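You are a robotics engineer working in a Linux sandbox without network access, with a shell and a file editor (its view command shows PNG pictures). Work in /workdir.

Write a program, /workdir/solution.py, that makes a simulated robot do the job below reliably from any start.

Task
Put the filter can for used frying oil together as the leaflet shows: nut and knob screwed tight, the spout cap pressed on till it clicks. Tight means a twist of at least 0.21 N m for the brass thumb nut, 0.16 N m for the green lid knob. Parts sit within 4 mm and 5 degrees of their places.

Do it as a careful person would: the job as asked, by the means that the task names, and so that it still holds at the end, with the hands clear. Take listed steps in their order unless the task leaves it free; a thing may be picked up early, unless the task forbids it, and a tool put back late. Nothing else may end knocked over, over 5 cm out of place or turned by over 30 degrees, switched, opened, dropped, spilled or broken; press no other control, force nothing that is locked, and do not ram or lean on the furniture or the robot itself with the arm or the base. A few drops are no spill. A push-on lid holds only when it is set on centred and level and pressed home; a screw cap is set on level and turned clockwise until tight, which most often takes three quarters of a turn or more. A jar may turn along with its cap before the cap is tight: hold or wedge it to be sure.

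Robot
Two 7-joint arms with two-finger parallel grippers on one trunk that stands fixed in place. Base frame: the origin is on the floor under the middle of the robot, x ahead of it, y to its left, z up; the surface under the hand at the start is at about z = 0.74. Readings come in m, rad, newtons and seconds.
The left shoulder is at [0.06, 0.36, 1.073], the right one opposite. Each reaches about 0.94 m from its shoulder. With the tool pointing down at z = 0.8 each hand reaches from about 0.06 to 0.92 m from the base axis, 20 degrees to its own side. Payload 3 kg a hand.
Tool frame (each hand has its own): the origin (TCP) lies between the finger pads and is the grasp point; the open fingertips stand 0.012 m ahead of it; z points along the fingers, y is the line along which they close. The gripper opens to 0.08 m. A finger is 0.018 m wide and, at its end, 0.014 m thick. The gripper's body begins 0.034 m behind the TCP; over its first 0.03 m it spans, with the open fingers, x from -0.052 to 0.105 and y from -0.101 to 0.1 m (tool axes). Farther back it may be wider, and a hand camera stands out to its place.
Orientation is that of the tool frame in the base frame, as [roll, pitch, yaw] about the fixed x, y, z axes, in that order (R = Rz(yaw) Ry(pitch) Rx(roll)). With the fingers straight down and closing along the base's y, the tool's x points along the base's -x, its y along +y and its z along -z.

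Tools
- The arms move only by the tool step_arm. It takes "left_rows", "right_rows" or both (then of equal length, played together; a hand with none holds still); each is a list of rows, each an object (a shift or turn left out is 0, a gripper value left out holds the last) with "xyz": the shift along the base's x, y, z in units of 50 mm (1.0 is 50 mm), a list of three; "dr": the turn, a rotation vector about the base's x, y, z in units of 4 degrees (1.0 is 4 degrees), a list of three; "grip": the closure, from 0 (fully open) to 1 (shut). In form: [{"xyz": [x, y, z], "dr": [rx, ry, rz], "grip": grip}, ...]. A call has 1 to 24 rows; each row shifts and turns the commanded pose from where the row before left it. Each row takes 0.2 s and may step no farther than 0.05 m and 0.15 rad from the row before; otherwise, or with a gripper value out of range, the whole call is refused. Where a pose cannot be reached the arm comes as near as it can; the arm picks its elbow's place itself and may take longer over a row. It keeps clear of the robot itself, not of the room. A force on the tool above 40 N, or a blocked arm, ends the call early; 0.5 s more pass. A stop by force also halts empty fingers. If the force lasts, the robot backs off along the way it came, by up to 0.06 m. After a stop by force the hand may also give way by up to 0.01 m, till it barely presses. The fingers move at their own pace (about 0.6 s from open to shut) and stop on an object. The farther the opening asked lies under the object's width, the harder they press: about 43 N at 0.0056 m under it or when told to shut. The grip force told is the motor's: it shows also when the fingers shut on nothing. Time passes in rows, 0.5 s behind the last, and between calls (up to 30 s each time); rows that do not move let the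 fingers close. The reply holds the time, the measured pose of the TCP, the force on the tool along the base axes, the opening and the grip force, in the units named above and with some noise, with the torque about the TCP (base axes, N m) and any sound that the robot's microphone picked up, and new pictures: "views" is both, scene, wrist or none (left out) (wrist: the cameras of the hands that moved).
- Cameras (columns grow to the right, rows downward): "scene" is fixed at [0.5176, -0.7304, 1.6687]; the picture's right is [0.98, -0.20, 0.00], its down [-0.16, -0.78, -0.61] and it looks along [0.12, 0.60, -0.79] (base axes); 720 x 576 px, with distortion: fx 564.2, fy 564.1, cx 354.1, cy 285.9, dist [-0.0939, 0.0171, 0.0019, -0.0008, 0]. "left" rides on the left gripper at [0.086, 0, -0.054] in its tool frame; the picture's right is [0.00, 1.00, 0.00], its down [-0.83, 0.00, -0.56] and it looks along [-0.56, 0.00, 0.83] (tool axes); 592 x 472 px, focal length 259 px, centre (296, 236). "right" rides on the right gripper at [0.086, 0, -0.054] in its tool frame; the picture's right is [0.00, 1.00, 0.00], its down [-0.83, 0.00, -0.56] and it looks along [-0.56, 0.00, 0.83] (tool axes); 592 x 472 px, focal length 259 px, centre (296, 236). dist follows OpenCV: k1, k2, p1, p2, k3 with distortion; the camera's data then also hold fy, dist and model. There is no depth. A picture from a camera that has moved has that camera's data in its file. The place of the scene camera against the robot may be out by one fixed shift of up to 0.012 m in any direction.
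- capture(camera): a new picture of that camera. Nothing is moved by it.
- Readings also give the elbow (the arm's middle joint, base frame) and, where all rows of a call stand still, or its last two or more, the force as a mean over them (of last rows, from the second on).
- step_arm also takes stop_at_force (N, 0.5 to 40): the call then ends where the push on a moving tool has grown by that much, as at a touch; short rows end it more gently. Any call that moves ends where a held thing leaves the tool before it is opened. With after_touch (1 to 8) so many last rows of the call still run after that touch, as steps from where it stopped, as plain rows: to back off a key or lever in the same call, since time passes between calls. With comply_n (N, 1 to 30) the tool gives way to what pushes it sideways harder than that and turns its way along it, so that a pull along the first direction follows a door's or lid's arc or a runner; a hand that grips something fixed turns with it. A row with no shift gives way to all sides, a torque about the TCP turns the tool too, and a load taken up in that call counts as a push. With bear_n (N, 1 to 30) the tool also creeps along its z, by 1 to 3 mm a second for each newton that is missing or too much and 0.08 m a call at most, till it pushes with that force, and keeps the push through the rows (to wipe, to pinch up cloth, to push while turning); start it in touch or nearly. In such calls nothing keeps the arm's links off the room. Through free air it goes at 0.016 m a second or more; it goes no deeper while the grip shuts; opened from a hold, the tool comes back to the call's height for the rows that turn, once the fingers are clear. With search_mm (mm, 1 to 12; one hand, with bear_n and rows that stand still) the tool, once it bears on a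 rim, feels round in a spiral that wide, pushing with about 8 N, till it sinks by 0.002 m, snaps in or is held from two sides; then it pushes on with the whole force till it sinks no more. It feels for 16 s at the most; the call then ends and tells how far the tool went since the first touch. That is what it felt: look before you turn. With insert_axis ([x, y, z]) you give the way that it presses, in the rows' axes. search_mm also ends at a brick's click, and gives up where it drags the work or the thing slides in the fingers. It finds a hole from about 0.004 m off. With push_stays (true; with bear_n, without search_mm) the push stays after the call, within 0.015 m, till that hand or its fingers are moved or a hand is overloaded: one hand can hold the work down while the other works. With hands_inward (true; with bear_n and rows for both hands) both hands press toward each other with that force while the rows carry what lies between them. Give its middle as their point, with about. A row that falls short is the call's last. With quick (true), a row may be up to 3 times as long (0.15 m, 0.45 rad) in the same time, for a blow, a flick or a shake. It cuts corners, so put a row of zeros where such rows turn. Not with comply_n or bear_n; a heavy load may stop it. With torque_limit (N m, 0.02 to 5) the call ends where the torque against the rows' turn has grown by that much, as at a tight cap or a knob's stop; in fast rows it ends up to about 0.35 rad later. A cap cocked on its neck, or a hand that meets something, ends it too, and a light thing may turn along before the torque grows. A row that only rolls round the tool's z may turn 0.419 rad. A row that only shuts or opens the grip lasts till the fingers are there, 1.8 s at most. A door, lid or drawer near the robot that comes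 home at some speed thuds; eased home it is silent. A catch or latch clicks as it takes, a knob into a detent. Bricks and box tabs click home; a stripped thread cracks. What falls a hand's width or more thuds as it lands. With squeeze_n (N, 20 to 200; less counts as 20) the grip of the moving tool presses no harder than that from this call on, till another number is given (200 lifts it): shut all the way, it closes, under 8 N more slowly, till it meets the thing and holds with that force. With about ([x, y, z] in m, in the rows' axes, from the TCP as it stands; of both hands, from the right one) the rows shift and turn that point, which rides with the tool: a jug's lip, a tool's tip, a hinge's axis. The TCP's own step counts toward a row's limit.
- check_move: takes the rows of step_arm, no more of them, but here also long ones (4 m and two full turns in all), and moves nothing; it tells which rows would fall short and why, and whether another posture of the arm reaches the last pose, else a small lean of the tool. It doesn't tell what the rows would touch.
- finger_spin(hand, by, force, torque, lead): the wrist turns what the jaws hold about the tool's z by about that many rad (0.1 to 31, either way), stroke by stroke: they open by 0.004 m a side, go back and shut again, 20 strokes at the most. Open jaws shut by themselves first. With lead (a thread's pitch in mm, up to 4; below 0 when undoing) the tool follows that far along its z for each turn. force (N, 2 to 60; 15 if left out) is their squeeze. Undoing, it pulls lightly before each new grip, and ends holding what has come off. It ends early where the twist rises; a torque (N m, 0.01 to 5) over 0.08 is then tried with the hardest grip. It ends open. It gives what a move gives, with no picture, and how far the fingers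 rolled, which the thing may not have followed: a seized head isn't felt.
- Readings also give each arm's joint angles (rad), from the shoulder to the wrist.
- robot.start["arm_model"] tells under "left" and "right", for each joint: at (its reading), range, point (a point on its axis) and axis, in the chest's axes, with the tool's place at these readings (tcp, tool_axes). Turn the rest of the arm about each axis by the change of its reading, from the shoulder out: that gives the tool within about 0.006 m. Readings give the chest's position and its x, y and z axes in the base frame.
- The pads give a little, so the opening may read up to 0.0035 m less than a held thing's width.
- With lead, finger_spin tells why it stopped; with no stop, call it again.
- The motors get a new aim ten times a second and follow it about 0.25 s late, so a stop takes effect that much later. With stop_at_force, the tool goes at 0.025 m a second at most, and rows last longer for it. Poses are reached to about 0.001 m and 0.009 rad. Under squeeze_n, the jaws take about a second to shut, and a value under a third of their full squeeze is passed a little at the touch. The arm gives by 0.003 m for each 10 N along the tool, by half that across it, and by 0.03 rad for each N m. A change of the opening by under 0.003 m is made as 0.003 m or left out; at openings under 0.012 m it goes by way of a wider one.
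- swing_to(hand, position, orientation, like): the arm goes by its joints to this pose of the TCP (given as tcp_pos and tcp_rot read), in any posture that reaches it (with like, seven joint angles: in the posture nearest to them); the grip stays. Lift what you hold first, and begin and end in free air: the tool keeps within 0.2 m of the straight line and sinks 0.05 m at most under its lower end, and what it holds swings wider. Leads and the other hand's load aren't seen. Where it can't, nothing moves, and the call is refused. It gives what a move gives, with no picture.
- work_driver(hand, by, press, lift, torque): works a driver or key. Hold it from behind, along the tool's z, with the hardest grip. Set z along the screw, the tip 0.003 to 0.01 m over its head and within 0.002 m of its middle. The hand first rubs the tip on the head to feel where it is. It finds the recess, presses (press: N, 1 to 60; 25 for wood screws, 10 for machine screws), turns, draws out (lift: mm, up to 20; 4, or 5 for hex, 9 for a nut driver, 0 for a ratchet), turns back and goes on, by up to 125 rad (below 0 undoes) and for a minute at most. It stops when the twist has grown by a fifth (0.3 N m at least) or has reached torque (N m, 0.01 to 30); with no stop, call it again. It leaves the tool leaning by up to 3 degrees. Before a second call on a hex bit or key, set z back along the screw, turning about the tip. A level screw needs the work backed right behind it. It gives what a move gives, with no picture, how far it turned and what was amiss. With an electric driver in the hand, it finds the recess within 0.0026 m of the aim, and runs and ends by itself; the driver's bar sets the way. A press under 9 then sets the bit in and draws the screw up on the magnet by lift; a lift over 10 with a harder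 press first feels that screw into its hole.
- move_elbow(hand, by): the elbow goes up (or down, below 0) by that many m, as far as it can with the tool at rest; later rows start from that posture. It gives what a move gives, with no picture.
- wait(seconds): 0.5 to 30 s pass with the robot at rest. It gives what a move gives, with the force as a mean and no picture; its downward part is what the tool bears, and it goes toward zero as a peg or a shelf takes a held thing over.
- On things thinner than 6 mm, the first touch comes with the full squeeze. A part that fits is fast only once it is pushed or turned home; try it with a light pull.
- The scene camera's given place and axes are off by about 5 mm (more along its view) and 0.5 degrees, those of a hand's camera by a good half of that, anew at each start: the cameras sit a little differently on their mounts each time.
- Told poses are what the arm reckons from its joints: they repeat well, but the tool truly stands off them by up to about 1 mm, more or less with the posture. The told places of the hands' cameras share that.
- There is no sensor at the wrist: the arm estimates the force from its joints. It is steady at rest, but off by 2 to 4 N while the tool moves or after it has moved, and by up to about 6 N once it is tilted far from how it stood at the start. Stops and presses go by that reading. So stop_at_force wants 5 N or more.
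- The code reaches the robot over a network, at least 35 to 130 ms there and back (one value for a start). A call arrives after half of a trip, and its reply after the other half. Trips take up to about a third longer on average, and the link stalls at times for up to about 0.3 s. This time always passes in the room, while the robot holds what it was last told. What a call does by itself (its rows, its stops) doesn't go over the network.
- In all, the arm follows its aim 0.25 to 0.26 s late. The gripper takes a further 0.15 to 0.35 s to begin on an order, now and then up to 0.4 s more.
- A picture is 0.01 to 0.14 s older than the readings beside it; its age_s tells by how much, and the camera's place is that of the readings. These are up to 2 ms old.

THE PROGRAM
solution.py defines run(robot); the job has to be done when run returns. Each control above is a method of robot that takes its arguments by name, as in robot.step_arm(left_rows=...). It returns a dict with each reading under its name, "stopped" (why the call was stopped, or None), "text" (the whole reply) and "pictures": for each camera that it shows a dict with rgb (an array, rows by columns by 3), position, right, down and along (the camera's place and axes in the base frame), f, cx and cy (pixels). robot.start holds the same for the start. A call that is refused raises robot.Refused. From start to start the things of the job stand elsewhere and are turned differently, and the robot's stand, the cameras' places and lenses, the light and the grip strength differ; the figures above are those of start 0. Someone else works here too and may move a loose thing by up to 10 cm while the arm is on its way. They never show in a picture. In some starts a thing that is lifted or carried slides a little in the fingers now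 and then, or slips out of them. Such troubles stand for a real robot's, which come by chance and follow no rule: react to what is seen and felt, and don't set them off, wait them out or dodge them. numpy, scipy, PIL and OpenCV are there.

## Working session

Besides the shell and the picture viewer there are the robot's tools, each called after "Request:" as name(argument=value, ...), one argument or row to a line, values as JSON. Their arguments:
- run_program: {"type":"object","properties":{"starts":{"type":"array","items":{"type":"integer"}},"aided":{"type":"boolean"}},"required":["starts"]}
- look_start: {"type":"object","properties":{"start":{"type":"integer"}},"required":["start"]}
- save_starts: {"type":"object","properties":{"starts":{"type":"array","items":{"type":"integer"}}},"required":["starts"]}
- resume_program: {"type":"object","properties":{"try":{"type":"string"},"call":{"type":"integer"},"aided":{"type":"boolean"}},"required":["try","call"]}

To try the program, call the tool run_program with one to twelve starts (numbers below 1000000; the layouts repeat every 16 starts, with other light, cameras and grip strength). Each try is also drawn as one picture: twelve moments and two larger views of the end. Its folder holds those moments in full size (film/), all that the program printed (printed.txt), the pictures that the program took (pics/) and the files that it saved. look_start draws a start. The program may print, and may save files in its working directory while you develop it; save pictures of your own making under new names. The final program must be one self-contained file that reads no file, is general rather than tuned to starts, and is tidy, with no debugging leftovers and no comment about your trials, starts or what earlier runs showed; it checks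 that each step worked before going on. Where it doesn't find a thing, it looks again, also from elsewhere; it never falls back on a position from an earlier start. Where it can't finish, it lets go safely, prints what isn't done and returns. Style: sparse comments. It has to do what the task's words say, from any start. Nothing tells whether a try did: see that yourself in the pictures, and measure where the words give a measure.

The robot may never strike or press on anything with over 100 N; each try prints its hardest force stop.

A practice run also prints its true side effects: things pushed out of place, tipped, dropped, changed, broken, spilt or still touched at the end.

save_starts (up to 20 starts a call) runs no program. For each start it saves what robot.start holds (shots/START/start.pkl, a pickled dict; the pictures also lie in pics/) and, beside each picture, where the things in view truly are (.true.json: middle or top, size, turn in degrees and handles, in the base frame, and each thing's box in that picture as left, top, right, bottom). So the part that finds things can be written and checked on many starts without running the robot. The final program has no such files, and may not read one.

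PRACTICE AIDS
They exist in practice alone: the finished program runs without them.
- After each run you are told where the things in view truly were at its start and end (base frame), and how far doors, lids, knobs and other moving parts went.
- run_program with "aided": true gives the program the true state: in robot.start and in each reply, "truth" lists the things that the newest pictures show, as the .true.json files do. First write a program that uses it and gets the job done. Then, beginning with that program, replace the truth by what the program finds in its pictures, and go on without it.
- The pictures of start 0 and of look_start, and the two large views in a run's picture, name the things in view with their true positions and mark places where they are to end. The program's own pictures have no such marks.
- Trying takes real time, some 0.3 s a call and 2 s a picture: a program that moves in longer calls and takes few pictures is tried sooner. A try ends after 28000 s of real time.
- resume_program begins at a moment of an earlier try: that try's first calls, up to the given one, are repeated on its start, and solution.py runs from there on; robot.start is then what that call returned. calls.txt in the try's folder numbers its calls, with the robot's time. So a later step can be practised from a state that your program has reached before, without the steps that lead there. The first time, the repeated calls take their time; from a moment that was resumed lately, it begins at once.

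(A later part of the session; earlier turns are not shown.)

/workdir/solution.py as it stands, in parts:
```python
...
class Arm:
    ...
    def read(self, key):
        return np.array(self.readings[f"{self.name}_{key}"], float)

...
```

```bash
cd /workdir; cat src/e_find.py src/g_scene.py
```

```text
LIKE_ENOUGH, SURE = 0.52, 0.72
CELL = 0.0025
XS, YS = np.arange(0.2, 1.1, CELL), np.arange(-0.8, 0.82, CELL)
GRID = np.stack(np.meshgrid(XS, YS, [0.0], indexing="ij"), -1)[:, :, 0]


def from_above(view, image, z):
    """The image as it falls on the level z of the grid, and where it does."""
    uv = view.pixel(GRID + z * UP)
    known = (sample(view.free.astype(np.float32), uv) > 0.99) & view.inside(uv)
    return sample(image.astype(np.float32), uv), known.astype(np.float32)


def share_from_above(views, colour, z):
    maps = [from_above(view, view.mask(colour), z) for view in views]
    return sum(m * known for m, known in maps) / (sum(known for _, known in maps) + 0.01)


def over(image, kernel):
    return cv2.filter2D(np.float32(image), -1, np.float32(kernel))


def peaks(score, spots):
    while score.max() > 0.06:
        spot = spots[np.unravel_index(score.argmax(), score.shape)]
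        score[norm(flat(spots - spot), axis=2) < 0.03] = 0
        yield spot


def colour_spots(part, views, heights):
    """The likeliest middles of a small part, by its colour, at the heights above the table."""
    n = int(2.3 * part.radius / CELL)
    radius = np.hypot(*np.mgrid[-n:n + 1, -n:n + 1]) * CELL / part.radius
    core, around = (zone / zone.sum() for zone in (radius < 1, (radius > 1.7) & (radius < 2.3)))
    scores = []
    for height in heights:
        maps = [from_above(view, view.mask(part.name), TABLE + height) for view in views]
        coloured, known = sum(m * known for m, known in maps), sum(known for _, known in maps)
        scores.append(over(coloured, core - around) / (over(known, core) + 0.3))
    return peaks(np.max(scores, 0), GRID + (TABLE + heights[np.argmax(scores, 0), None]) * UP)


def level_poses(part, views, base):
    """The likeliest poses of a large part that stands level on that base, by its rim."""
    r, h = max(part.outline, key=lambda corner: corner @ [1, 0.02])
    n = int(1.1 * r / CELL)
    x, y = np.mgrid[-n:n + 1, -n:n + 1] * CELL
    band = np.exp(-0.5 * ((np.hypot(x, y) - r) / CELL) ** 2)
    edges, seen = 0, 0
    for view in views:
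        grey, known = from_above(view, np.log(view.tones[..., 0] + 15), base + h)
        slope = cv2.Sobel(grey, -1, 1, 0) * 1j + cv2.Sobel(grey, -1, 0, 1)
        edges, seen = edges + slope ** 2 / (np.abs(slope) ** 2 + 0.3) * known, seen + known
    along = np.exp(2j * np.arctan2(y, x))
    score = (over(edges.real, band * along.real) + over(edges.imag, band * along.imag)) / band.sum()
    score /= over(seen, band / band.sum()) + 0.3
    return [Pose(spot, UP) for spot in islice(peaks(score, GRID + base * UP), 4)]


def rim_poses(part, views):
    """The poses in which one of a large part's rings would be one of the pictures' ellipses, the likeliest first."""
    found = []
    for view in views:
        for (middle, axis), (rings, sign) in product(view.circles(), ((part.rings, 1), (part.under, -1))):
            for r, h in part.outline[list(rings)]:
                if r > 0.05:
                    ring = view.eye + r * (middle + circle(32) @ swing(UP, axis).T)
                    found.append((on_lines(ring, views), Pose(view.eye + r * middle - h * sign * axis, sign * axis)))
    return [pose for _, pose in sorted(found, key=lambda f: -f[0])]


def on_lines(points, views):
    """How near the points come to lines in all the pictures."""
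    near = []
    for view in views:
        uv = view.pixel(points)
        near.append(np.exp(-sample(view.off_lines, uv) ** 2 / 8)[view.inside(uv)])
    near = np.concatenate(near)
    return near.sum() / (len(near) + 20)


def colour_match(part, pose, views, others):
    """How well the part's colour fills its outline and, for a small part, keeps within it."""
    both, either, middle = 0, 1, part.middle(pose)
    for view in views:
        if view.shows(middle[None])[0]:
            drawn = np.zeros(view.free.shape, np.uint8)
            hull = cv2.convexHull(np.rint(view.pixel(part.surface(pose)) * 8).astype(np.int32))
            cv2.fillConvexPoly(drawn, hull, 1, shift=3)
            inside, depth = drawn > 0, (middle - view.eye) @ view.axes[:, 2]
            if part.small:
                cv2.polylines(drawn, [hull], True, 1, int(np.clip(part.radius * view.f / depth, 2, 30)), shift=3)
            v, u = np.nonzero(drawn & view.free)
            v, u = v[::len(v) // 400 + 1], u[::len(u) // 400 + 1]
            seen = np.ones(len(u), bool)
            for other, place in others if part.small else ():
                seen &= ~other.hides(place, view.eye + (depth - 0.7 * part.radius) * view.ray(np.c_[u, v]), view.eye)
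            coloured, inside, weight = view.mask(part.name)[v, u], inside[v, u], 1 / depth / (len(u) + 1)
            both += 100 * weight * (coloured & inside & seen).sum()
            either += 100 * weight * ((coloured | inside) & seen).sum()
    return both / either


def resting_poses(part, spot, ground):
    """The usual ways in which a small part rests at the spot, each with a bonus for being likely."""
    under = ground(spot + part.radius * circle(16))
    ways = [(UP, 0.04)] + [(-UP, 0)] * (part is not CARTRIDGE)
    ways += [(unit(way + 0.25 * UP * (part is KNOB)), 0) for way in circle(12)]
    if np.ptp(under) > 0 and part is CARTRIDGE:
        ways.append((unit(UP - 0.16 * unit((under - under.mean()) @ circle(16))), 0.03))
    for axis, bonus in ways:
        yield at_spot(part, axis, spot, under.min() if abs(axis[2]) < 0.5 else under.mean()), bonus


def odd_poses(part, spot, ground):
    """Poses at all sorts of tilts, for a small part that rests on or against something."""
    tilts = (0, 1), (30, 6), (60, 10), (90, 12), (120, 10), (150, 6), (180, 1)
    for tilt, count in tilts[:4] if part is CARTRIDGE else tilts:
        for way in circle(count):
            axis = np.sin(tilt * DEG) * way + np.cos(tilt * DEG) * UP
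            yield at_spot(part, axis, spot, ground(spot[None])[0]), 0.02 if tilt == 0 else -0.02


def at_spot(part, axis, spot, floor):
    """The part with its middle at the spot; if that is near the floor, with its lowest point on it."""
    pose = Pose(spot - part.height / 2 * axis, axis)
    gap = part.lowest(pose) - floor
    return Pose(pose.foot - gap * UP * (gap < 0.012), axis)


def promising_fits(part, guesses, views, ground, others):
    """Scores and poses of a small part, fitted from the most promising guesses."""
    ranked = []
    for guess, bonus in guesses:
        pose = shift_to_fit(part, guess, views, others, 0.012)
        ranked.append((likeness(part, pose, views, others) + bonus, pose, bonus))
    for _, pose, bonus in sorted(ranked, key=lambda r: -r[0])[:5]:
        height = 0.003 if part.lowest(pose) < TABLE + 0.012 else 0.01
        pose = fit(part, pose, views, others, give=(0.01, 0.01, height), lean=(0.15, 0.15, 0.25))
        pose = levelled(part, pose, views, ground, others)
        if part is CARTRIDGE and pose.axis[2] < 0:
            pose = Pose(pose.at(part.height), -pose.axis)
        yield likeness(part, pose, views, others) + bonus, pose


def rim_fits(part, guesses, views, ground, others):
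    """Scores and poses of a large part, fitted from those guesses that differ."""
    tried = []
    for guess in guesses:
        if all(norm(guess.foot - other.foot) + 0.07 * norm(guess.axis - other.axis) > 0.008 for other in tried):
            tried.append(guess)
            pose = shift_to_fit(part, guess, views, others, 0.015)
            pose = fit(part, pose, views, others, give=(0.01, 0.01, 0.008), lean=(0.15,) * 3, reaches=(7, 4, 3, 2, 2))
            score = likeness(part, pose, views, others) - 0.05 * (not stands(pose))
            yield score, levelled(part, pose, views, ground, others)


def levelled(part, pose, views, ground, others):
    """The pose fitted again as standing flat on one end, if that is how the part seems to stand."""
    middle, axis = part.middle(pose), np.sign(pose.axis[2]) * UP
    under = ground(middle + (part.radius - 2 * MM) * circle(24))
    level = flat(middle) + (under[0] + part.height / 2) * UP
    tilted = between(axis, pose.axis) > (20 if part.radius < 0.02 else 3) * DEG
    if tilted or np.ptp(under) or middle[2] > level[2] + 5 * MM:
        return pose
    guess = Pose(level - part.height / 2 * axis, axis)
    return fit(part, guess, views, others, give=(0.005, 0.005, 0.05 * MM), lean=(1e-4,) * 3, reaches=(3, 2, 2))


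def wrong_end(pose, views):
    """How much speaks against the cap being this way round: its top is even, its open end is shaded inside."""
    disc = np.vstack([r * circle(12) for r in vec(2, 4.5, 7) * MM]) @ swing(UP, pose.axis).T
    votes = []
    for view in views:
        facing = unit(view.eye - CAP.middle(pose)) @ pose.axis
        end = pose.at(CAP.height * (facing > 0)) + disc
        if abs(facing) > 0.35 and view.shows(end).all():
            spread = sample(view.colours[..., 0], view.pixel(end)).std()
            votes.append(np.clip((spread - 0.11) / 0.05, -1, 1) * np.sign(facing))
    return max(0, np.mean(votes)) if votes else 0


def likeness(part, pose, views, others):
    edges, colour = quality(part, pose, views, others), colour_match(part, pose, views, others)
    if part is CAP:
        edges -= 0.4 * wrong_end(pose, views)
    return (edges + colour) / 2 if part.small else edges * min(1, colour / 0.45)


def find_table(views):
    """The x of the table's near edge, the y of its right edge and the y of the wall on its left."""
    maps = [from_above(view, view.colours[..., ::2], TABLE) for view in views]
    known = sum(known for _, known in maps)
    top = sum(m * known[..., None] for m, known in maps) / np.where(known > 0, known, np.nan)[..., None]

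    def edge(rows, places, outer, inner):
        step = np.median(np.nan_to_num(np.abs(rows[4:] - rows[:-4]).sum(2)), 1)
        step *= (places[2:-2] - outer) * (places[2:-2] - inner) < 0
        return places[2 + step.argmax()] if step.max() > 0.25 else outer

    sideways = top[(XS > 0.35) & (XS < 0.85)].swapaxes(0, 1)
    return edge(top[:, abs(YS) < 0.5], XS, 0.2, 0.4), edge(sideways, YS, -0.8, -0.5), edge(sideways, YS, 0.82, 0.5)


def find_board(views, colour):
    """The corners of a drying board, or None."""
    mask = np.uint8(share_from_above(views, colour, TABLE + BOARD) > 0.55)
    mask = cv2.morphologyEx(mask, cv2.MORPH_OPEN, np.ones((5, 5), np.uint8))
    outlines = [c for c in cv2.findContours(mask, cv2.RETR_EXTERNAL, cv2.CHAIN_APPROX_SIMPLE)[0]
                if cv2.contourArea(c) * CELL ** 2 > 0.003]
    if outlines:
        return GRID[0, 0, :2] + cv2.boxPoints(cv2.minAreaRect(np.vstack(outlines)))[:, ::-1] * CELL
    return None


def find_leaflet(views):
    """The middle of the leaflet's lower edge, and the level direction in which it leans away."""
    paper = np.float32(share_from_above(views, "paper", TABLE))
    along, found = np.linspace(-0.2, 0.2, 41)[:, None], []
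    middles = GRID[(XS > 0.7) & (XS < 1.03)][:, abs(YS + 0.22) < 0.4][:, ::4].reshape(-1, 1, 3)
    for away in heading(np.arange(-10, 11) * DEG):
        line = middles + along * np.cross(UP, away)

        def cover(depth):
            return sample(paper, ((line + depth * away - GRID[0, 0]) / CELL)[..., 1::-1]).mean(1)

        score = (cover(0.004) + cover(0.02)) / 2 - cover(-0.005) - 1.5 * (middles[:, 0, 0] - 0.8)
        score[cover(0.004) - cover(-0.005) < 0.4] = -np.inf
        found.append((score.max(), middles[score.argmax(), 0] + TABLE * UP, away))
    score, foot, away = max(found, key=lambda f: f[0])
    return (foot, away) if np.isfinite(score) else None


def find_spout(foot, views, others, known):
    """The level direction from the can's axis to its spout, near the known one unless that is zero."""
    ways, score = circle(360), 0
    for view, (line, bright) in product(views, ((SPOUT_LINE, 1), (HANDLE_LINE, -1))):
        points = foot + line[:, :1, None] * ways + line[:, 1:, None] * UP
        aside = unit(np.cross(np.gradient(points, axis=0), view.eye - points))
        a, b, c, d = (bright * sample(view.colours[..., 0], view.pixel(points + s * aside))
                      for s in vec(-12, -4, 4, 12) * MM)
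        cream = bright * (sample(np.float32(view.mask("can")), view.pixel(points)) - 0.5)
        points = points.reshape(-1, 3)
        seen = view.shows(points)
        for part, pose in others:
            seen &= ~part.hides(pose, points, view.eye)
        score += ((np.clip(np.minimum(b - a, c - d), 0, 0.5) + 0.15 * cream) * seen.reshape(a.shape)).sum(0)
    return ways[(sum(np.roll(score, k) for k in range(-2, 3)) + 25 * ways @ known).argmax()]
ALOFT = TABLE + 0.06


class Scene:
    """What is known of the things on the table."""

    def __init__(self):
        self.poses, self.fitted = {}, [CAN]
        self.boards, self.leaflet, self.spout = [], None, 0 * UP
        self.front, self.right, self.wall = 0.35, -0.55, 0.55

    def ground(self, points):
        z = np.full(len(points), TABLE)
        for a, b, _, d in self.boards:
            shares = np.linalg.solve(np.c_[b - a, d - a], (points[:, :2] - a).T)
            z[((shares > 0) & (shares < 1)).all(0)] = TABLE + BOARD
        return z

    def others(self, part):
        return [(other, pose) for other, pose in self.poses.items() if other is not part]

    def top(self):
        """The uppermost large part of the can as it stands."""
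        return [part for part in self.fitted if not part.small][-1]

    def due(self):
        return next((part for part in STEPS if part not in self.fitted), None)

    def height(self):
        return TABLE + max(part.seat + part.height for part in self.fitted)

    def seat(self, part):
        """Where a part belongs."""
        middle = flat(self.poses[self.top()].foot)
        return Pose(middle + SPOUT_REACH * self.spout * (part in (CAP, SPOUT)) + (TABLE + part.seat) * UP, UP)

    def put_can(self, middle):
        for part in self.fitted:
            self.poses[part] = Pose(flat(middle) + (TABLE + part.seat) * UP, UP)
        if CAP in self.fitted:
            self.poses[CAP] = self.seat(CAP)

    def rides(self, part):
        """Whether the part goes where the can goes."""
        return part in self.fitted or part.lowest(self.poses[part]) > ALOFT

    def shift_can(self, by):
        self.poses = {part: Pose(foot + flat(by) * self.rides(part), axis) for part, (foot, axis) in self.poses.items()}

    def in_place(self, part):
        """Whether the part is on the can as it is when let go there."""
        if part not in self.poses:
            return False
        off = self.poses[part].foot - self.seat(part).foot
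        high = (GRIPS[part].rest if part in THREADS else 0) + 2.5 * MM
        tilt = (8 if part.small else 4) * DEG
        return norm(off[:2]) < 8 * MM and -5 * MM < off[2] < high and self.poses[part].tilt() < tilt

    def cocked(self, part):
        """Whether the part is the sieve, inside the bowl's rim but caught on it at one side."""
        off = self.poses[part].foot - self.seat(part).foot
        return part is SIEVE and norm(off[:2]) < 9 * MM and abs(off[2]) < 14 * MM and self.poses[part].tilt() < 13 * DEG

    def may_be_at(self, part, pose):
        """Whether the part could have come to rest at that pose."""
        middle, low = part.middle(pose), part.lowest(pose)
        if part is self.top():
            return pose.tilt() < 5 * DEG and abs(low - TABLE - part.seat) < 0.025
        for other, place in self.others(part):
            nested = other.small != part.small or other in self.fitted and CAN in self.poses and not other.small
            if not nested and norm(middle - other.middle(place)) < (0.015 if part.small else 0.04):
                return False
        if low > TABLE + 0.025 and CAN in self.poses and not any(
                norm(flat(middle - place.foot)) < other.radius + 0.07 for other, place in self.others(part)):
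            return False
        if low > ALOFT and CAN in self.poses:
            off_axis = norm(flat(middle - self.poses[CAN].foot))
            if off_axis > 0.13 or off_axis < 6 * MM and part in THREADS and pose.axis[2] < 0:
                return False
        beside = self.leaflet and abs(middle[1] - self.leaflet[0][1]) > 0.27
        return (TABLE - 0.025 < low < self.height() + 0.03 and self.right < middle[1] < self.wall
                and middle[0] > self.front and self.beyond_leaflet(middle) < (0.12 if beside else 0.02))

    def settle(self, part, spot, views, thorough):
        """The score and the pose of a small part, with its middle near the spot, that explain the pictures best."""
        best, rounds = (0, None), []
        if spot[2] < TABLE + 0.05:
            rounds.append(resting_poses(part, flat(spot) + TABLE * UP, self.ground))
        if thorough:
            rounds.append(odd_poses(part, spot, self.ground))
        for guesses in rounds:
            if best[0] < SURE:
                fits = promising_fits(part, guesses, views, self.ground, self.others(part))
                best = max([best] + [f for f in fits if self.may_be_at(part, f[1])], key=lambda f: f[0])
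        return best

    def locate(self, part, views, hint, thorough=True):
        """The score and the pose that explain the pictures best; unless thorough, a small part is on the table."""
        others = self.others(part)

        def possible(pose):
            return self.may_be_at(part, pose)

        if part.small:
            heights = np.arange(0.012, 0.22, 0.015) if thorough else vec((BOARD + part.height) / 2)
            hints = [hint] * bool(hint) + [self.seat(part)] * thorough
            spots = chain(map(part.middle, hints), colour_spots(part, views, heights))
            spots = islice((s for s in spots if possible(Pose(s - part.height / 2 * UP, UP))), 6)
            fits = (self.settle(part, spot, views, thorough) for spot in spots)
        else:
            guesses = chain([hint] if hint else [], level_poses(part, views, TABLE + part.seat),
                            level_poses(part, views, TABLE + BOARD / 2), rim_poses(part, views))
            fits = islice(rim_fits(part, filter(possible, guesses), views, self.ground, others), 24)
        best = (0, None)
        for score, pose in fits:
            if score > best[0] and possible(pose):
                best = score, pose
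            if best[0] > SURE + 0.06 * (not part.small):
                break
        return best

    def beyond_leaflet(self, points):
        if self.leaflet is None:
            return points[..., 0] - 0.95
        foot, away = self.leaflet
        return (points - foot) @ away

    def cloud(self, without=None):
        """Points on everything that a hand has to keep clear of."""
        return np.vstack([self.can_cloud(without), self.rest_cloud(without)])

    def can_cloud(self, without=None):
        if CAN not in self.poses:
            return np.zeros((0, 3))
        points = [part.surface(pose) for part, pose in self.others(without) if self.rides(part)]
        tubes = self.seat(CAN).foot + np.vstack([SPOUT_LINE, HANDLE_LINE]) @ [self.spout, UP]
        points += [tubes + 0.009 * d for d in np.vstack([np.eye(3), -np.eye(3)])]
        return np.vstack(points + [SPOUT.surface(self.seat(SPOUT))])

    def rest_cloud(self, without=None):
        points = [np.zeros((0, 3))]
        points += [part.surface(pose) for part, pose in self.others(without) if not self.rides(part)]
        for corners in self.boards:
            shares = np.linspace(0, 1, 50)[:, None, None]
            edge = (corners + shares * (np.roll(corners, 1, 0) - corners)).reshape(-1, 2)
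            points.append(np.c_[edge, np.full(len(edge), TABLE + BOARD - 2 * MM)])
        if self.leaflet:
            foot, away = self.leaflet
            rise = 0.5 * away + 0.866 * UP
            points.append([foot - 0.008 * away + s * np.cross(UP, away) + t * rise
                           for s in np.arange(-0.25, 0.251, 0.0125) for t in np.arange(0, 0.33, 0.0125)])
        return np.vstack(points)

    def gap(self, cloud, name, boxes, p, R):
        """The least distance, up to 0.03 m, to anything from the forearm and the boxes at that pose of the tool."""
        balls = posture(name, p, R).balls
        tall = cloud[cloud[:, 2] > balls[:, 2].min() - 0.1]
        arm = min(cdist(tall, balls).min(initial=1), balls[:, 2].min() - TABLE - BOARD) - FOREARM_RADIUS
        local = (cloud - p) @ R
        local = local[((local > boxes[:, 0].min(0) - 0.03) & (local < boxes[:, 1].max(0) + 0.03)).all(1), None]
        outside = np.maximum(np.maximum(boxes[:, 0] - local, local - boxes[:, 1]), 0)
        corners, fingers = p + box_points(boxes) @ R.T, box_points(boxes)[:, 2] > -0.03
        return min(arm, np.sqrt((outside ** 2).sum(2).min(initial=0.03 ** 2)),
                   (corners[:, 2] - self.ground(corners) + 3 * MM * fingers).min(),
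                   0.15 - self.beyond_leaflet(corners).max(),
                   self.wall - 0.015 - max(corners[:, 1].max(), balls[:, 1].max() + FOREARM_RADIUS))

    def free_spots(self, part):
        """A few level places, roomy and between the arms, where the part may be put down; each with a cost."""
        cloud = self.cloud(part)
        tall = cloud[:, 2] > TABLE + 0.05
        options, spots = [], []
        for x, y in product(np.arange(0.39 + part.radius, 0.72, 0.02), np.arange(-0.4, 0.41, 0.02)):
            distance = norm(cloud[:, :2] - (x, y), axis=1)
            room = distance.min() - part.radius
            if room > 0.012:
                cost = 20 * (0.115 - min(room, 0.05) - 0.5 * min(distance[tall].min(), 0.13)) + 3 * np.hypot(x - 0.5, y)
                options.append((cost, vec(x, y, self.ground(vec(x, y, 0)[None])[0])))
        for cost, spot in sorted(options, key=lambda o: o[0]):
            if len(spots) < 5 and all(norm(spot - other) > 0.07 for _, other in spots):
                spots.append((cost, spot))
        return spots
```

```bash
cd /workdir; cat src/h_plan.py; sed -n 296,312p src/i_job.py; cat w/build.py
```

```text
# How a part is handled. Lengths in m from the part's axis and underside.
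#   reach, tips: where the fingertips go; roll: the hand's outward lean along a sloping wall.
#   width: the opening on the part; wide: the opening to come and go with.
#   lean: the most that the hand may lean, about its closing line, when the part is put in.
#   meet, rest: how far above its seat the part first meets the can, and is let go.
Grip = namedtuple("Grip", "reach tips roll width wide lean meet rest")
GRIPS, UNDERSIDE_GRIPS = (
    {part: Grip(*vec(*values) * [MM, MM, DEG, MM, MM, DEG, MM, MM]) for part, values in table.items()} for table in (
        {BOWL: (65.3, 59.5, 0, 2, 30, 12, 30, 0),
         CARTRIDGE: (0, 20.5, 0, 56.7, 67, 3, 41, 13.5),
         NUT: (0, 6.5, 0, 29.5, 44, 3, 12, 8),
         SIEVE: (57.7, 8.8, 13, 4.5, 30, 6, 24, 18),
         LID: (0, 18.5, 0, 25, 42, 26, 8, 0),
         KNOB: (0, 13.5, 0, 30.7, 46, 3, 12, 3),
         CAP: (0, 3, 0, 21, 36, 31, 13, 1)},
        {BOWL: (0, 12, 0, 67, 80, 0, 0, 0),
         LID: (54.8, 4.8, 0, 2, 16, 0, 0, 0)}))
# How far, in degrees, the hand may lean off a large part's axis on its top and on its underside.
MOST_LEAN = {(BOWL, False): 41, (BOWL, True): 56, (SIEVE, False): 1, (LID, False): 41, (LID, True): 41}
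STEEPEST = 68 * DEG
BANDS = {CARTRIDGE: 14 * MM, NUT: 11.5 * MM, KNOB: 21 * MM, CAP: 10 * MM}
# A thumb screw: the height at which it is held, the lead of its thread, and the twist to feel,
# which leaves room for the error of the arm's reading.
Thread = namedtuple("Thread", "held lead twist")
THREADS = {NUT: Thread(19 * MM, 1.25 * MM, 0.35), KNOB: Thread(25 * MM, 0.95 * MM, 0.3)}
HANDLE_WIDTH, HANDLE_WIDE = 0.0145, 0.044
HOVER, DETOUR_COST = 0.05, 10
SLIDES = [vec(x, y, 0) * MM for x in range(-210, 130, 35) for y in range(-90, 100, 30) if x or y]
SPINS = np.arange(24) * 15 * DEG
X, Y = np.eye(3)[:2]
CORNERS = box_points(BODY_BOXES)

Plan = namedtuple("Plan", "cost name hold R")


def lean_of(hold):
    return np.arctan2(hold.axis[0], -hold.axis[2])


def grip_for(part, hold):
    return UNDERSIDE_GRIPS[part] if part in UNDERSIDE_GRIPS and hold.axis[2] > 0 else GRIPS[part]


def pinched(part, hold):
    """The hold once the fingers have shut, which turns the part until it lies flat against their pads."""
    slope = np.sign(hold.foot[1]) * np.tan(grip_for(part, hold).roll) * Y
    return hold.out_of(0 * UP, swing(hold.axis, unit(unit(hold.axis * [1, 0, 1]) + slope)))


def holds(part, pose):
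    """The poses in the tool's frame in which the part can be taken as it rests, each with a cost."""
    for lean in np.arange(-180, 180, 5) * DEG:
        R, below = rot(lean * Y) @ DOWN, abs(lean) > np.pi / 2
        cost = 3 * abs(lean) if stands(pose) else 6 * abs(lean) + 8 * max(0, abs(lean) - STEEPEST)
        if abs(abs(lean) - pose.tilt()) > STEEPEST:
            continue
        if part.small and (not stands(pose) or abs(lean) > 36 * DEG):
            for back, along in product(vec(0, 3.5, 7) * MM, vec(0, 4, 8) * MM):
                toward_hand = (back + max(0, part.radius - 0.022)) * -R[:, 2] + along * np.sign(np.cos(lean)) * UP
                hold = Pose(0 * UP, UP).into(BANDS[part] * UP + toward_hand, R)
                yield cost + (back / 0.006) ** 2 + (along / 0.004) ** 2 + 3 * stands(pose), hold
        elif min(abs(lean), np.pi - abs(lean)) < MOST_LEAN.get((part, below), -1 if below else 36) * DEG:
            grip = (UNDERSIDE_GRIPS if below else GRIPS)[part]
            height = grip.tips + (10.5 * np.cos(lean) + 9 * abs(np.sin(lean)) * np.sign(np.cos(lean))) * MM
            # A rim that is far off may be taken aslant.
            slants = vec(0, 10, 20, 30) * DEG if grip.reach and stands(pose) else [0]
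            for side, slant in product((1, -1) if grip.reach else (1,), slants):
                turn = rot(-side * (grip.roll + slant) * X) @ R
                hold = Pose(0 * UP, UP).into(vec(0, side * grip.reach, height), turn)
                yield cost + 12 * bool(slant) + 10 * slant, hold


def grasps(part, pose):
    return [(cost, (name, hold)) for cost, hold in holds(part, pose) for name in SIDE]


def frame(axis, across):
    y = unit(across - (across @ axis) * axis)
    return np.c_[np.cross(y, axis), y, axis]


def tool_poses(hold, pose):
    """Poses of the tool, all round the part's axis, that have the held part at that pose."""
    across = unit(np.cross(UP, pose.axis)) if norm(pose.axis[:2]) > 0.01 else Y
    there, held = frame(pose.axis, across), frame(hold.axis, Y)
    turns = [there @ rot(spin * UP) @ held.T for spin in SPINS]
    return [(pose.foot - R @ hold.foot, R) for R in turns]


def tool_pose(hold, pose, near):
    """The pose of the tool, turned least from near, that has the held part at that pose."""
    R = swing(near @ hold.axis, pose.axis) @ near
    return pose.foot - R @ hold.foot, R


def cheapest(options, extra):
    """The (cost, option) that is cheapest once extra(option), which is never negative, is added."""
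    best = (np.inf, None)
    for cost, option in sorted(options, key=lambda o: o[0]):
        if cost >= best[0]:
            break
        best = min(best, (cost + extra(option), option), key=lambda b: b[0])
    return best


class Planner:
    """Chooses hands and their poses by reach and room."""

    def __init__(self, scene, cloud):
        self.scene, self.cloud = scene, cloud

    def tightness(self, name, boxes, poses, least, ample=0.012):
        cost = 0
        for p, R in poses:
            gap = self.scene.gap(self.cloud, name, boxes, p, R)
            if gap < least:
                return np.inf
            cost = max(cost, 2 * max(0, 1 - gap / ample) ** 2)
        return cost

    def reach(self, name, part, hold, pose, least=2.5 * MM, bias=lambda p, R: 0):
        """The cost and the turn of the tool with which that hand best has the part at that pose."""
        boxes = hand_boxes(grip_for(part, hold).wide, shut=grip_for(part, hold).width)
        options = [(strain(name, p, R) + strain(name, p - HOVER * R[:, 2], R) + bias(p, R), (p, R))
                   for p, R in tool_poses(hold, pose)
                   if -R[2, 2] > np.cos(STEEPEST) and p[2] + (CORNERS @ R[2]).min() > TABLE]
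        cost, best = cheapest(options, lambda o: self.tightness(
            name, boxes, [(o[0] - back * o[1][:, 2], o[1]) for back in (0, 0.02, HOVER)], least))
        return cost, best and best[1]

    def put_in(self, name, part, hold):
        """The cost and the turn of the tool for putting the held part into its place."""
        if abs(lean_of(hold)) > GRIPS[part].lean:
            return np.inf, None
        # The cap's hand comes from the spout's side with its camera low, which leaves room for the other hand.
        if part is CAP and (SIDE[name] * self.scene.spout[1] < 0 or lean_of(hold) > 0):
            return np.inf, None
        pose = Pose(self.scene.seat(part).at(GRIPS[part].rest + 8 * MM * (part is SIEVE)), UP)
        # A part that is screwed on starts with the wrist wound back.
        return self.reach(name, part, hold, pose, 0.1 * MM,
                          lambda p, R: 2 * (part in THREADS) * (1 - SIDE[name] * posture(name, p, R).roll / ROLL_SPAN))

    def put_down(self, name, part, hold, spots):
        """The cost and the tool's pose for leaving the held part at one of the spots, as upright as may be."""
        lean, boxes, best = lean_of(hold), hand_boxes(grip_for(part, hold).wide), (np.inf, None)
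        least = max(0, abs(lean) - STEEPEST)
        for tip in np.arange(least, min(abs(lean), 112 * DEG if part.small else 82 * DEG) + 0.01, 5 * DEG):
            level = swing(DOWN @ rot(np.sign(lean) * tip * Y) @ hold.axis, UP) @ DOWN
            pose = hold.out_of(0 * UP, level)
            offset = -flat(part.middle(pose)) - part.lowest(pose) * UP
            if 8 * (tip - least) < best[0] and offset[2] + (CORNERS @ level[2]).min() > 0:
                options = [(cost + 8 * (tip - least) + strain(name, p, R) + strain(name, p + 0.1 * UP, R), (p, R))
                           for (cost, spot), turn in product(spots, rot(SPINS[::2, None] * UP))
                           for p, R in [(spot + turn @ offset, turn @ level)]]
                best = min(best, cheapest(options, lambda o: self.tightness(
                    name, boxes, [(o[0] + 3 * MM * UP - back * o[1][:, 2], o[1]) for back in (0, HOVER)], 3 * MM)),
                    key=lambda b: b[0])
        return best

    def direct(self, part, pose, options):
        """The best way to take the part that lets the same hand put it in."""
        def total(option):
            name, hold = option
            cost = self.put_in(name, part, pinched(part, hold))[0]
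            return cost if cost == np.inf else cost + self.reach(name, part, hold, pose)[0]

        cost, best = cheapest(options, total)
        return best and Plan(cost, *best, self.reach(best[0], part, best[1], pose)[1])

    def detour(self, part, pose, options):
        """The best way to take the part so as to put it down again where it can be taken better."""
        spots = self.good_spots(part)

        def total(option):
            name, hold = option
            cost = self.reach(name, part, hold, pose)[0]
            return cost if cost == np.inf else cost + self.put_down(name, part, pinched(part, hold), spots)[0]

        cost, best = cheapest(options if spots else [], total)
        return best and Plan(cost + DETOUR_COST, *best, self.reach(best[0], part, best[1], pose)[1])

    def good_spots(self, part):
        """The free spots from which the part can go straight into its place."""
        return [(cost, spot) for cost, spot in self.scene.free_spots(part)
                if self.direct(part, Pose(spot, UP), grasps(part, Pose(spot, UP)))]

    def take(self, part, options=None):
        placed = self.scene.in_place(part)
        pose = Pose(self.scene.seat(part).at(GRIPS[part].rest), UP) if placed else self.scene.poses[part]
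        options = options or grasps(part, pose)
        plan = self.direct(part, pose, options)
        if placed or plan and plan.cost < DETOUR_COST:
            return plan
        return min(filter(None, (plan, self.detour(part, pose, options))), key=lambda p: p.cost, default=None)

    def freeing_shift(self, part):
        """The nearest shift of the can after which the part can be taken and put in; or None."""
        scene, pose = self.scene, self.scene.poses[part]
        bare = Planner(scene, scene.rest_cloud(part))
        usable = ((cost, (name, hold)) for cost, (name, hold) in sorted(grasps(part, pose), key=lambda o: o[0])
                  if scene.rides(part) or bare.reach(name, part, hold, pose)[0] < np.inf)
        options = list(islice(usable, 40))

        def helpful():
            for shift in sorted(SLIDES, key=norm):
                trial = copy(scene)
                trial.shift_can(shift)
                plan = self.slide(shift) and Planner(trial, trial.cloud(part)).take(part, options)
                if plan:
                    yield plan.cost + 20 * norm(shift), shift

        return cheapest(islice(helpful(), 6), lambda _: 0)[1] if options else None

    def slide(self, shift, names=SIDE):
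        """The hand, and its pose on the can's handle, with which the can slides freely by shift; or None."""
        scene, boxes = self.scene, hand_boxes(HANDLE_WIDE)
        steps = np.linspace(0, 1, int(norm(shift) / 0.01) + 2)[1:, None] * shift
        rest, can = cKDTree(scene.rest_cloud()), scene.can_cloud()
        room = [rest.query(can + step, distance_upper_bound=0.02)[0].min() for step in steps]
        if min(room) < min(0.008, rest.query(can)[0].min()):
            return None
        options = []
        for name, lean, half_turn in product(names, vec(30, 40, 50, 60) * DEG, (0, np.pi)):
            R = rot(lean * np.cross(scene.spout, UP)) @ rot((bearing(scene.spout) + half_turn) * UP) @ DOWN
            p = scene.seat(CAN).foot + (68 * UP - 82 * scene.spout) * MM - 0.025 * R[:, 2]
            poses = [(p - HOVER * R[:, 2], R), (p, R), (p + shift, R)]
            options.append((lean + sum(strain(name, *pose) for pose in poses), (name, p, R)))
        clear = Planner(scene, rest.data)

        def tight(option):
            name, p, R = option
            return (self.tightness(name, BODY_BOXES, [(p, R)], 3 * MM)
                    + clear.tightness(name, boxes, [(p + step, R) for step in [-HOVER * R[:, 2], *steps]], 5 * MM))

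        return cheapest(options, tight)[1]

    def vantage(self, arm, part, pose, eyes, lowest, slant):
        """A pose of the hand from which the part shows well, from another side than from the eyes."""
        middle, boxes = part.middle(pose), hand_boxes(arm.opening, arm.load)
        outward, corners = unit(flat(middle - shoulder(arm.name))), box_points(boxes)
        others = self.scene.others(part)
        options = []
        for yaw, lean, aim in product(SPINS[::2], vec(0, 15, 30, -25) * DEG, vec(34, 19, 4) * DEG):
            R = rot(lean * np.cross(outward, UP)) @ rot(yaw * UP) @ DOWN
            line = R @ vec(np.sin(aim), 0, -np.cos(aim))
            low = (corners - LENS) @ R[2]
            nearest = max(0.15 + 1.1 * part.radius, (lowest - middle[2] - low.min()) / line[2])
            for distance in (nearest, nearest + 0.06):
                p = middle + distance * line - R @ LENS
                cost = strain(arm.name, p, R) + 8 * distance + abs(lean) + 4 * (between(line, UP) - slant) ** 2
                cost += sum(3 * max(0, 1 - between(line, unit(eye - middle)) / 0.9) for eye in eyes)
                cost += 0.15 * norm(rotvec(R @ arm.R.T))
                cost += 0 if stands(pose) else 2 * (1 - abs(unit(flat(line)) @ pose.axis))
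                options.append((cost, (p, R)))

        def hidden(option):
            tight = self.tightness(arm.name, boxes, [option], 0.015, 0.03)
            if tight == np.inf:
                return tight
            sight = Sight(arm.camera, *option, arm.opening, arm.load)
            points = part.contour(pose, sight.eye, 0.012)[0]
            points = points[~part.hides(pose, points, sight.eye)]
            seen = sight.shows(points)
            for other, place in others:
                seen &= ~other.hides(place, points, sight.eye)
            return tight + 5 * (1 - seen.mean())

        return cheapest(options, hidden)[1]
        arm.shift(-HOVER * arm.R[:, 2])

    def make_room(self, part):
        """Slides the can by its handle to the nearest place at which the part can be taken and put in."""
        scene, planner = self.scene, self.planner()
        shift = planner.freeing_shift(part)
        if shift is None:
            raise Lost(f"neither hand can take the {part.name}")
        arm = self.use(planner.slide(shift)[0])
        arm.grip(0.08)
        self.measure_can(self.look_at(arm, scene.top(), scene.poses[scene.top()]))
        self.take_handle(arm, shift)
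        start = arm.p
        arm.feel(shift, 5 * MM, 18)
        scene.shift_can(arm.p - start)
        self.leave_handle(arm)

import glob,sys
def source(upto='z'):
    return '\n\n'.join(open(f).read() for f in sorted(glob.glob('/workdir/src/*.py')) if f.split('/')[-1][0]<=upto)
if __name__=='__main__':
    s=source()
    for f in sys.argv[1:]: s+='\n\n'+open(f).read()
    open('/workdir/solution.py','w').write(s)
```

```bash
cd /workdir; python w/build.py; wc -l solution.py; python -m pyflakes solution.py 2>&1 | head; grep -n "open(\|truth\|pickle\|debug" solution.py; python -c "import ast;ast.parse(open('solution.py').read())"; cp solution.py w/final_a.py
```

```text
1972 solution.py
python3.13: No module named pyflakes
```

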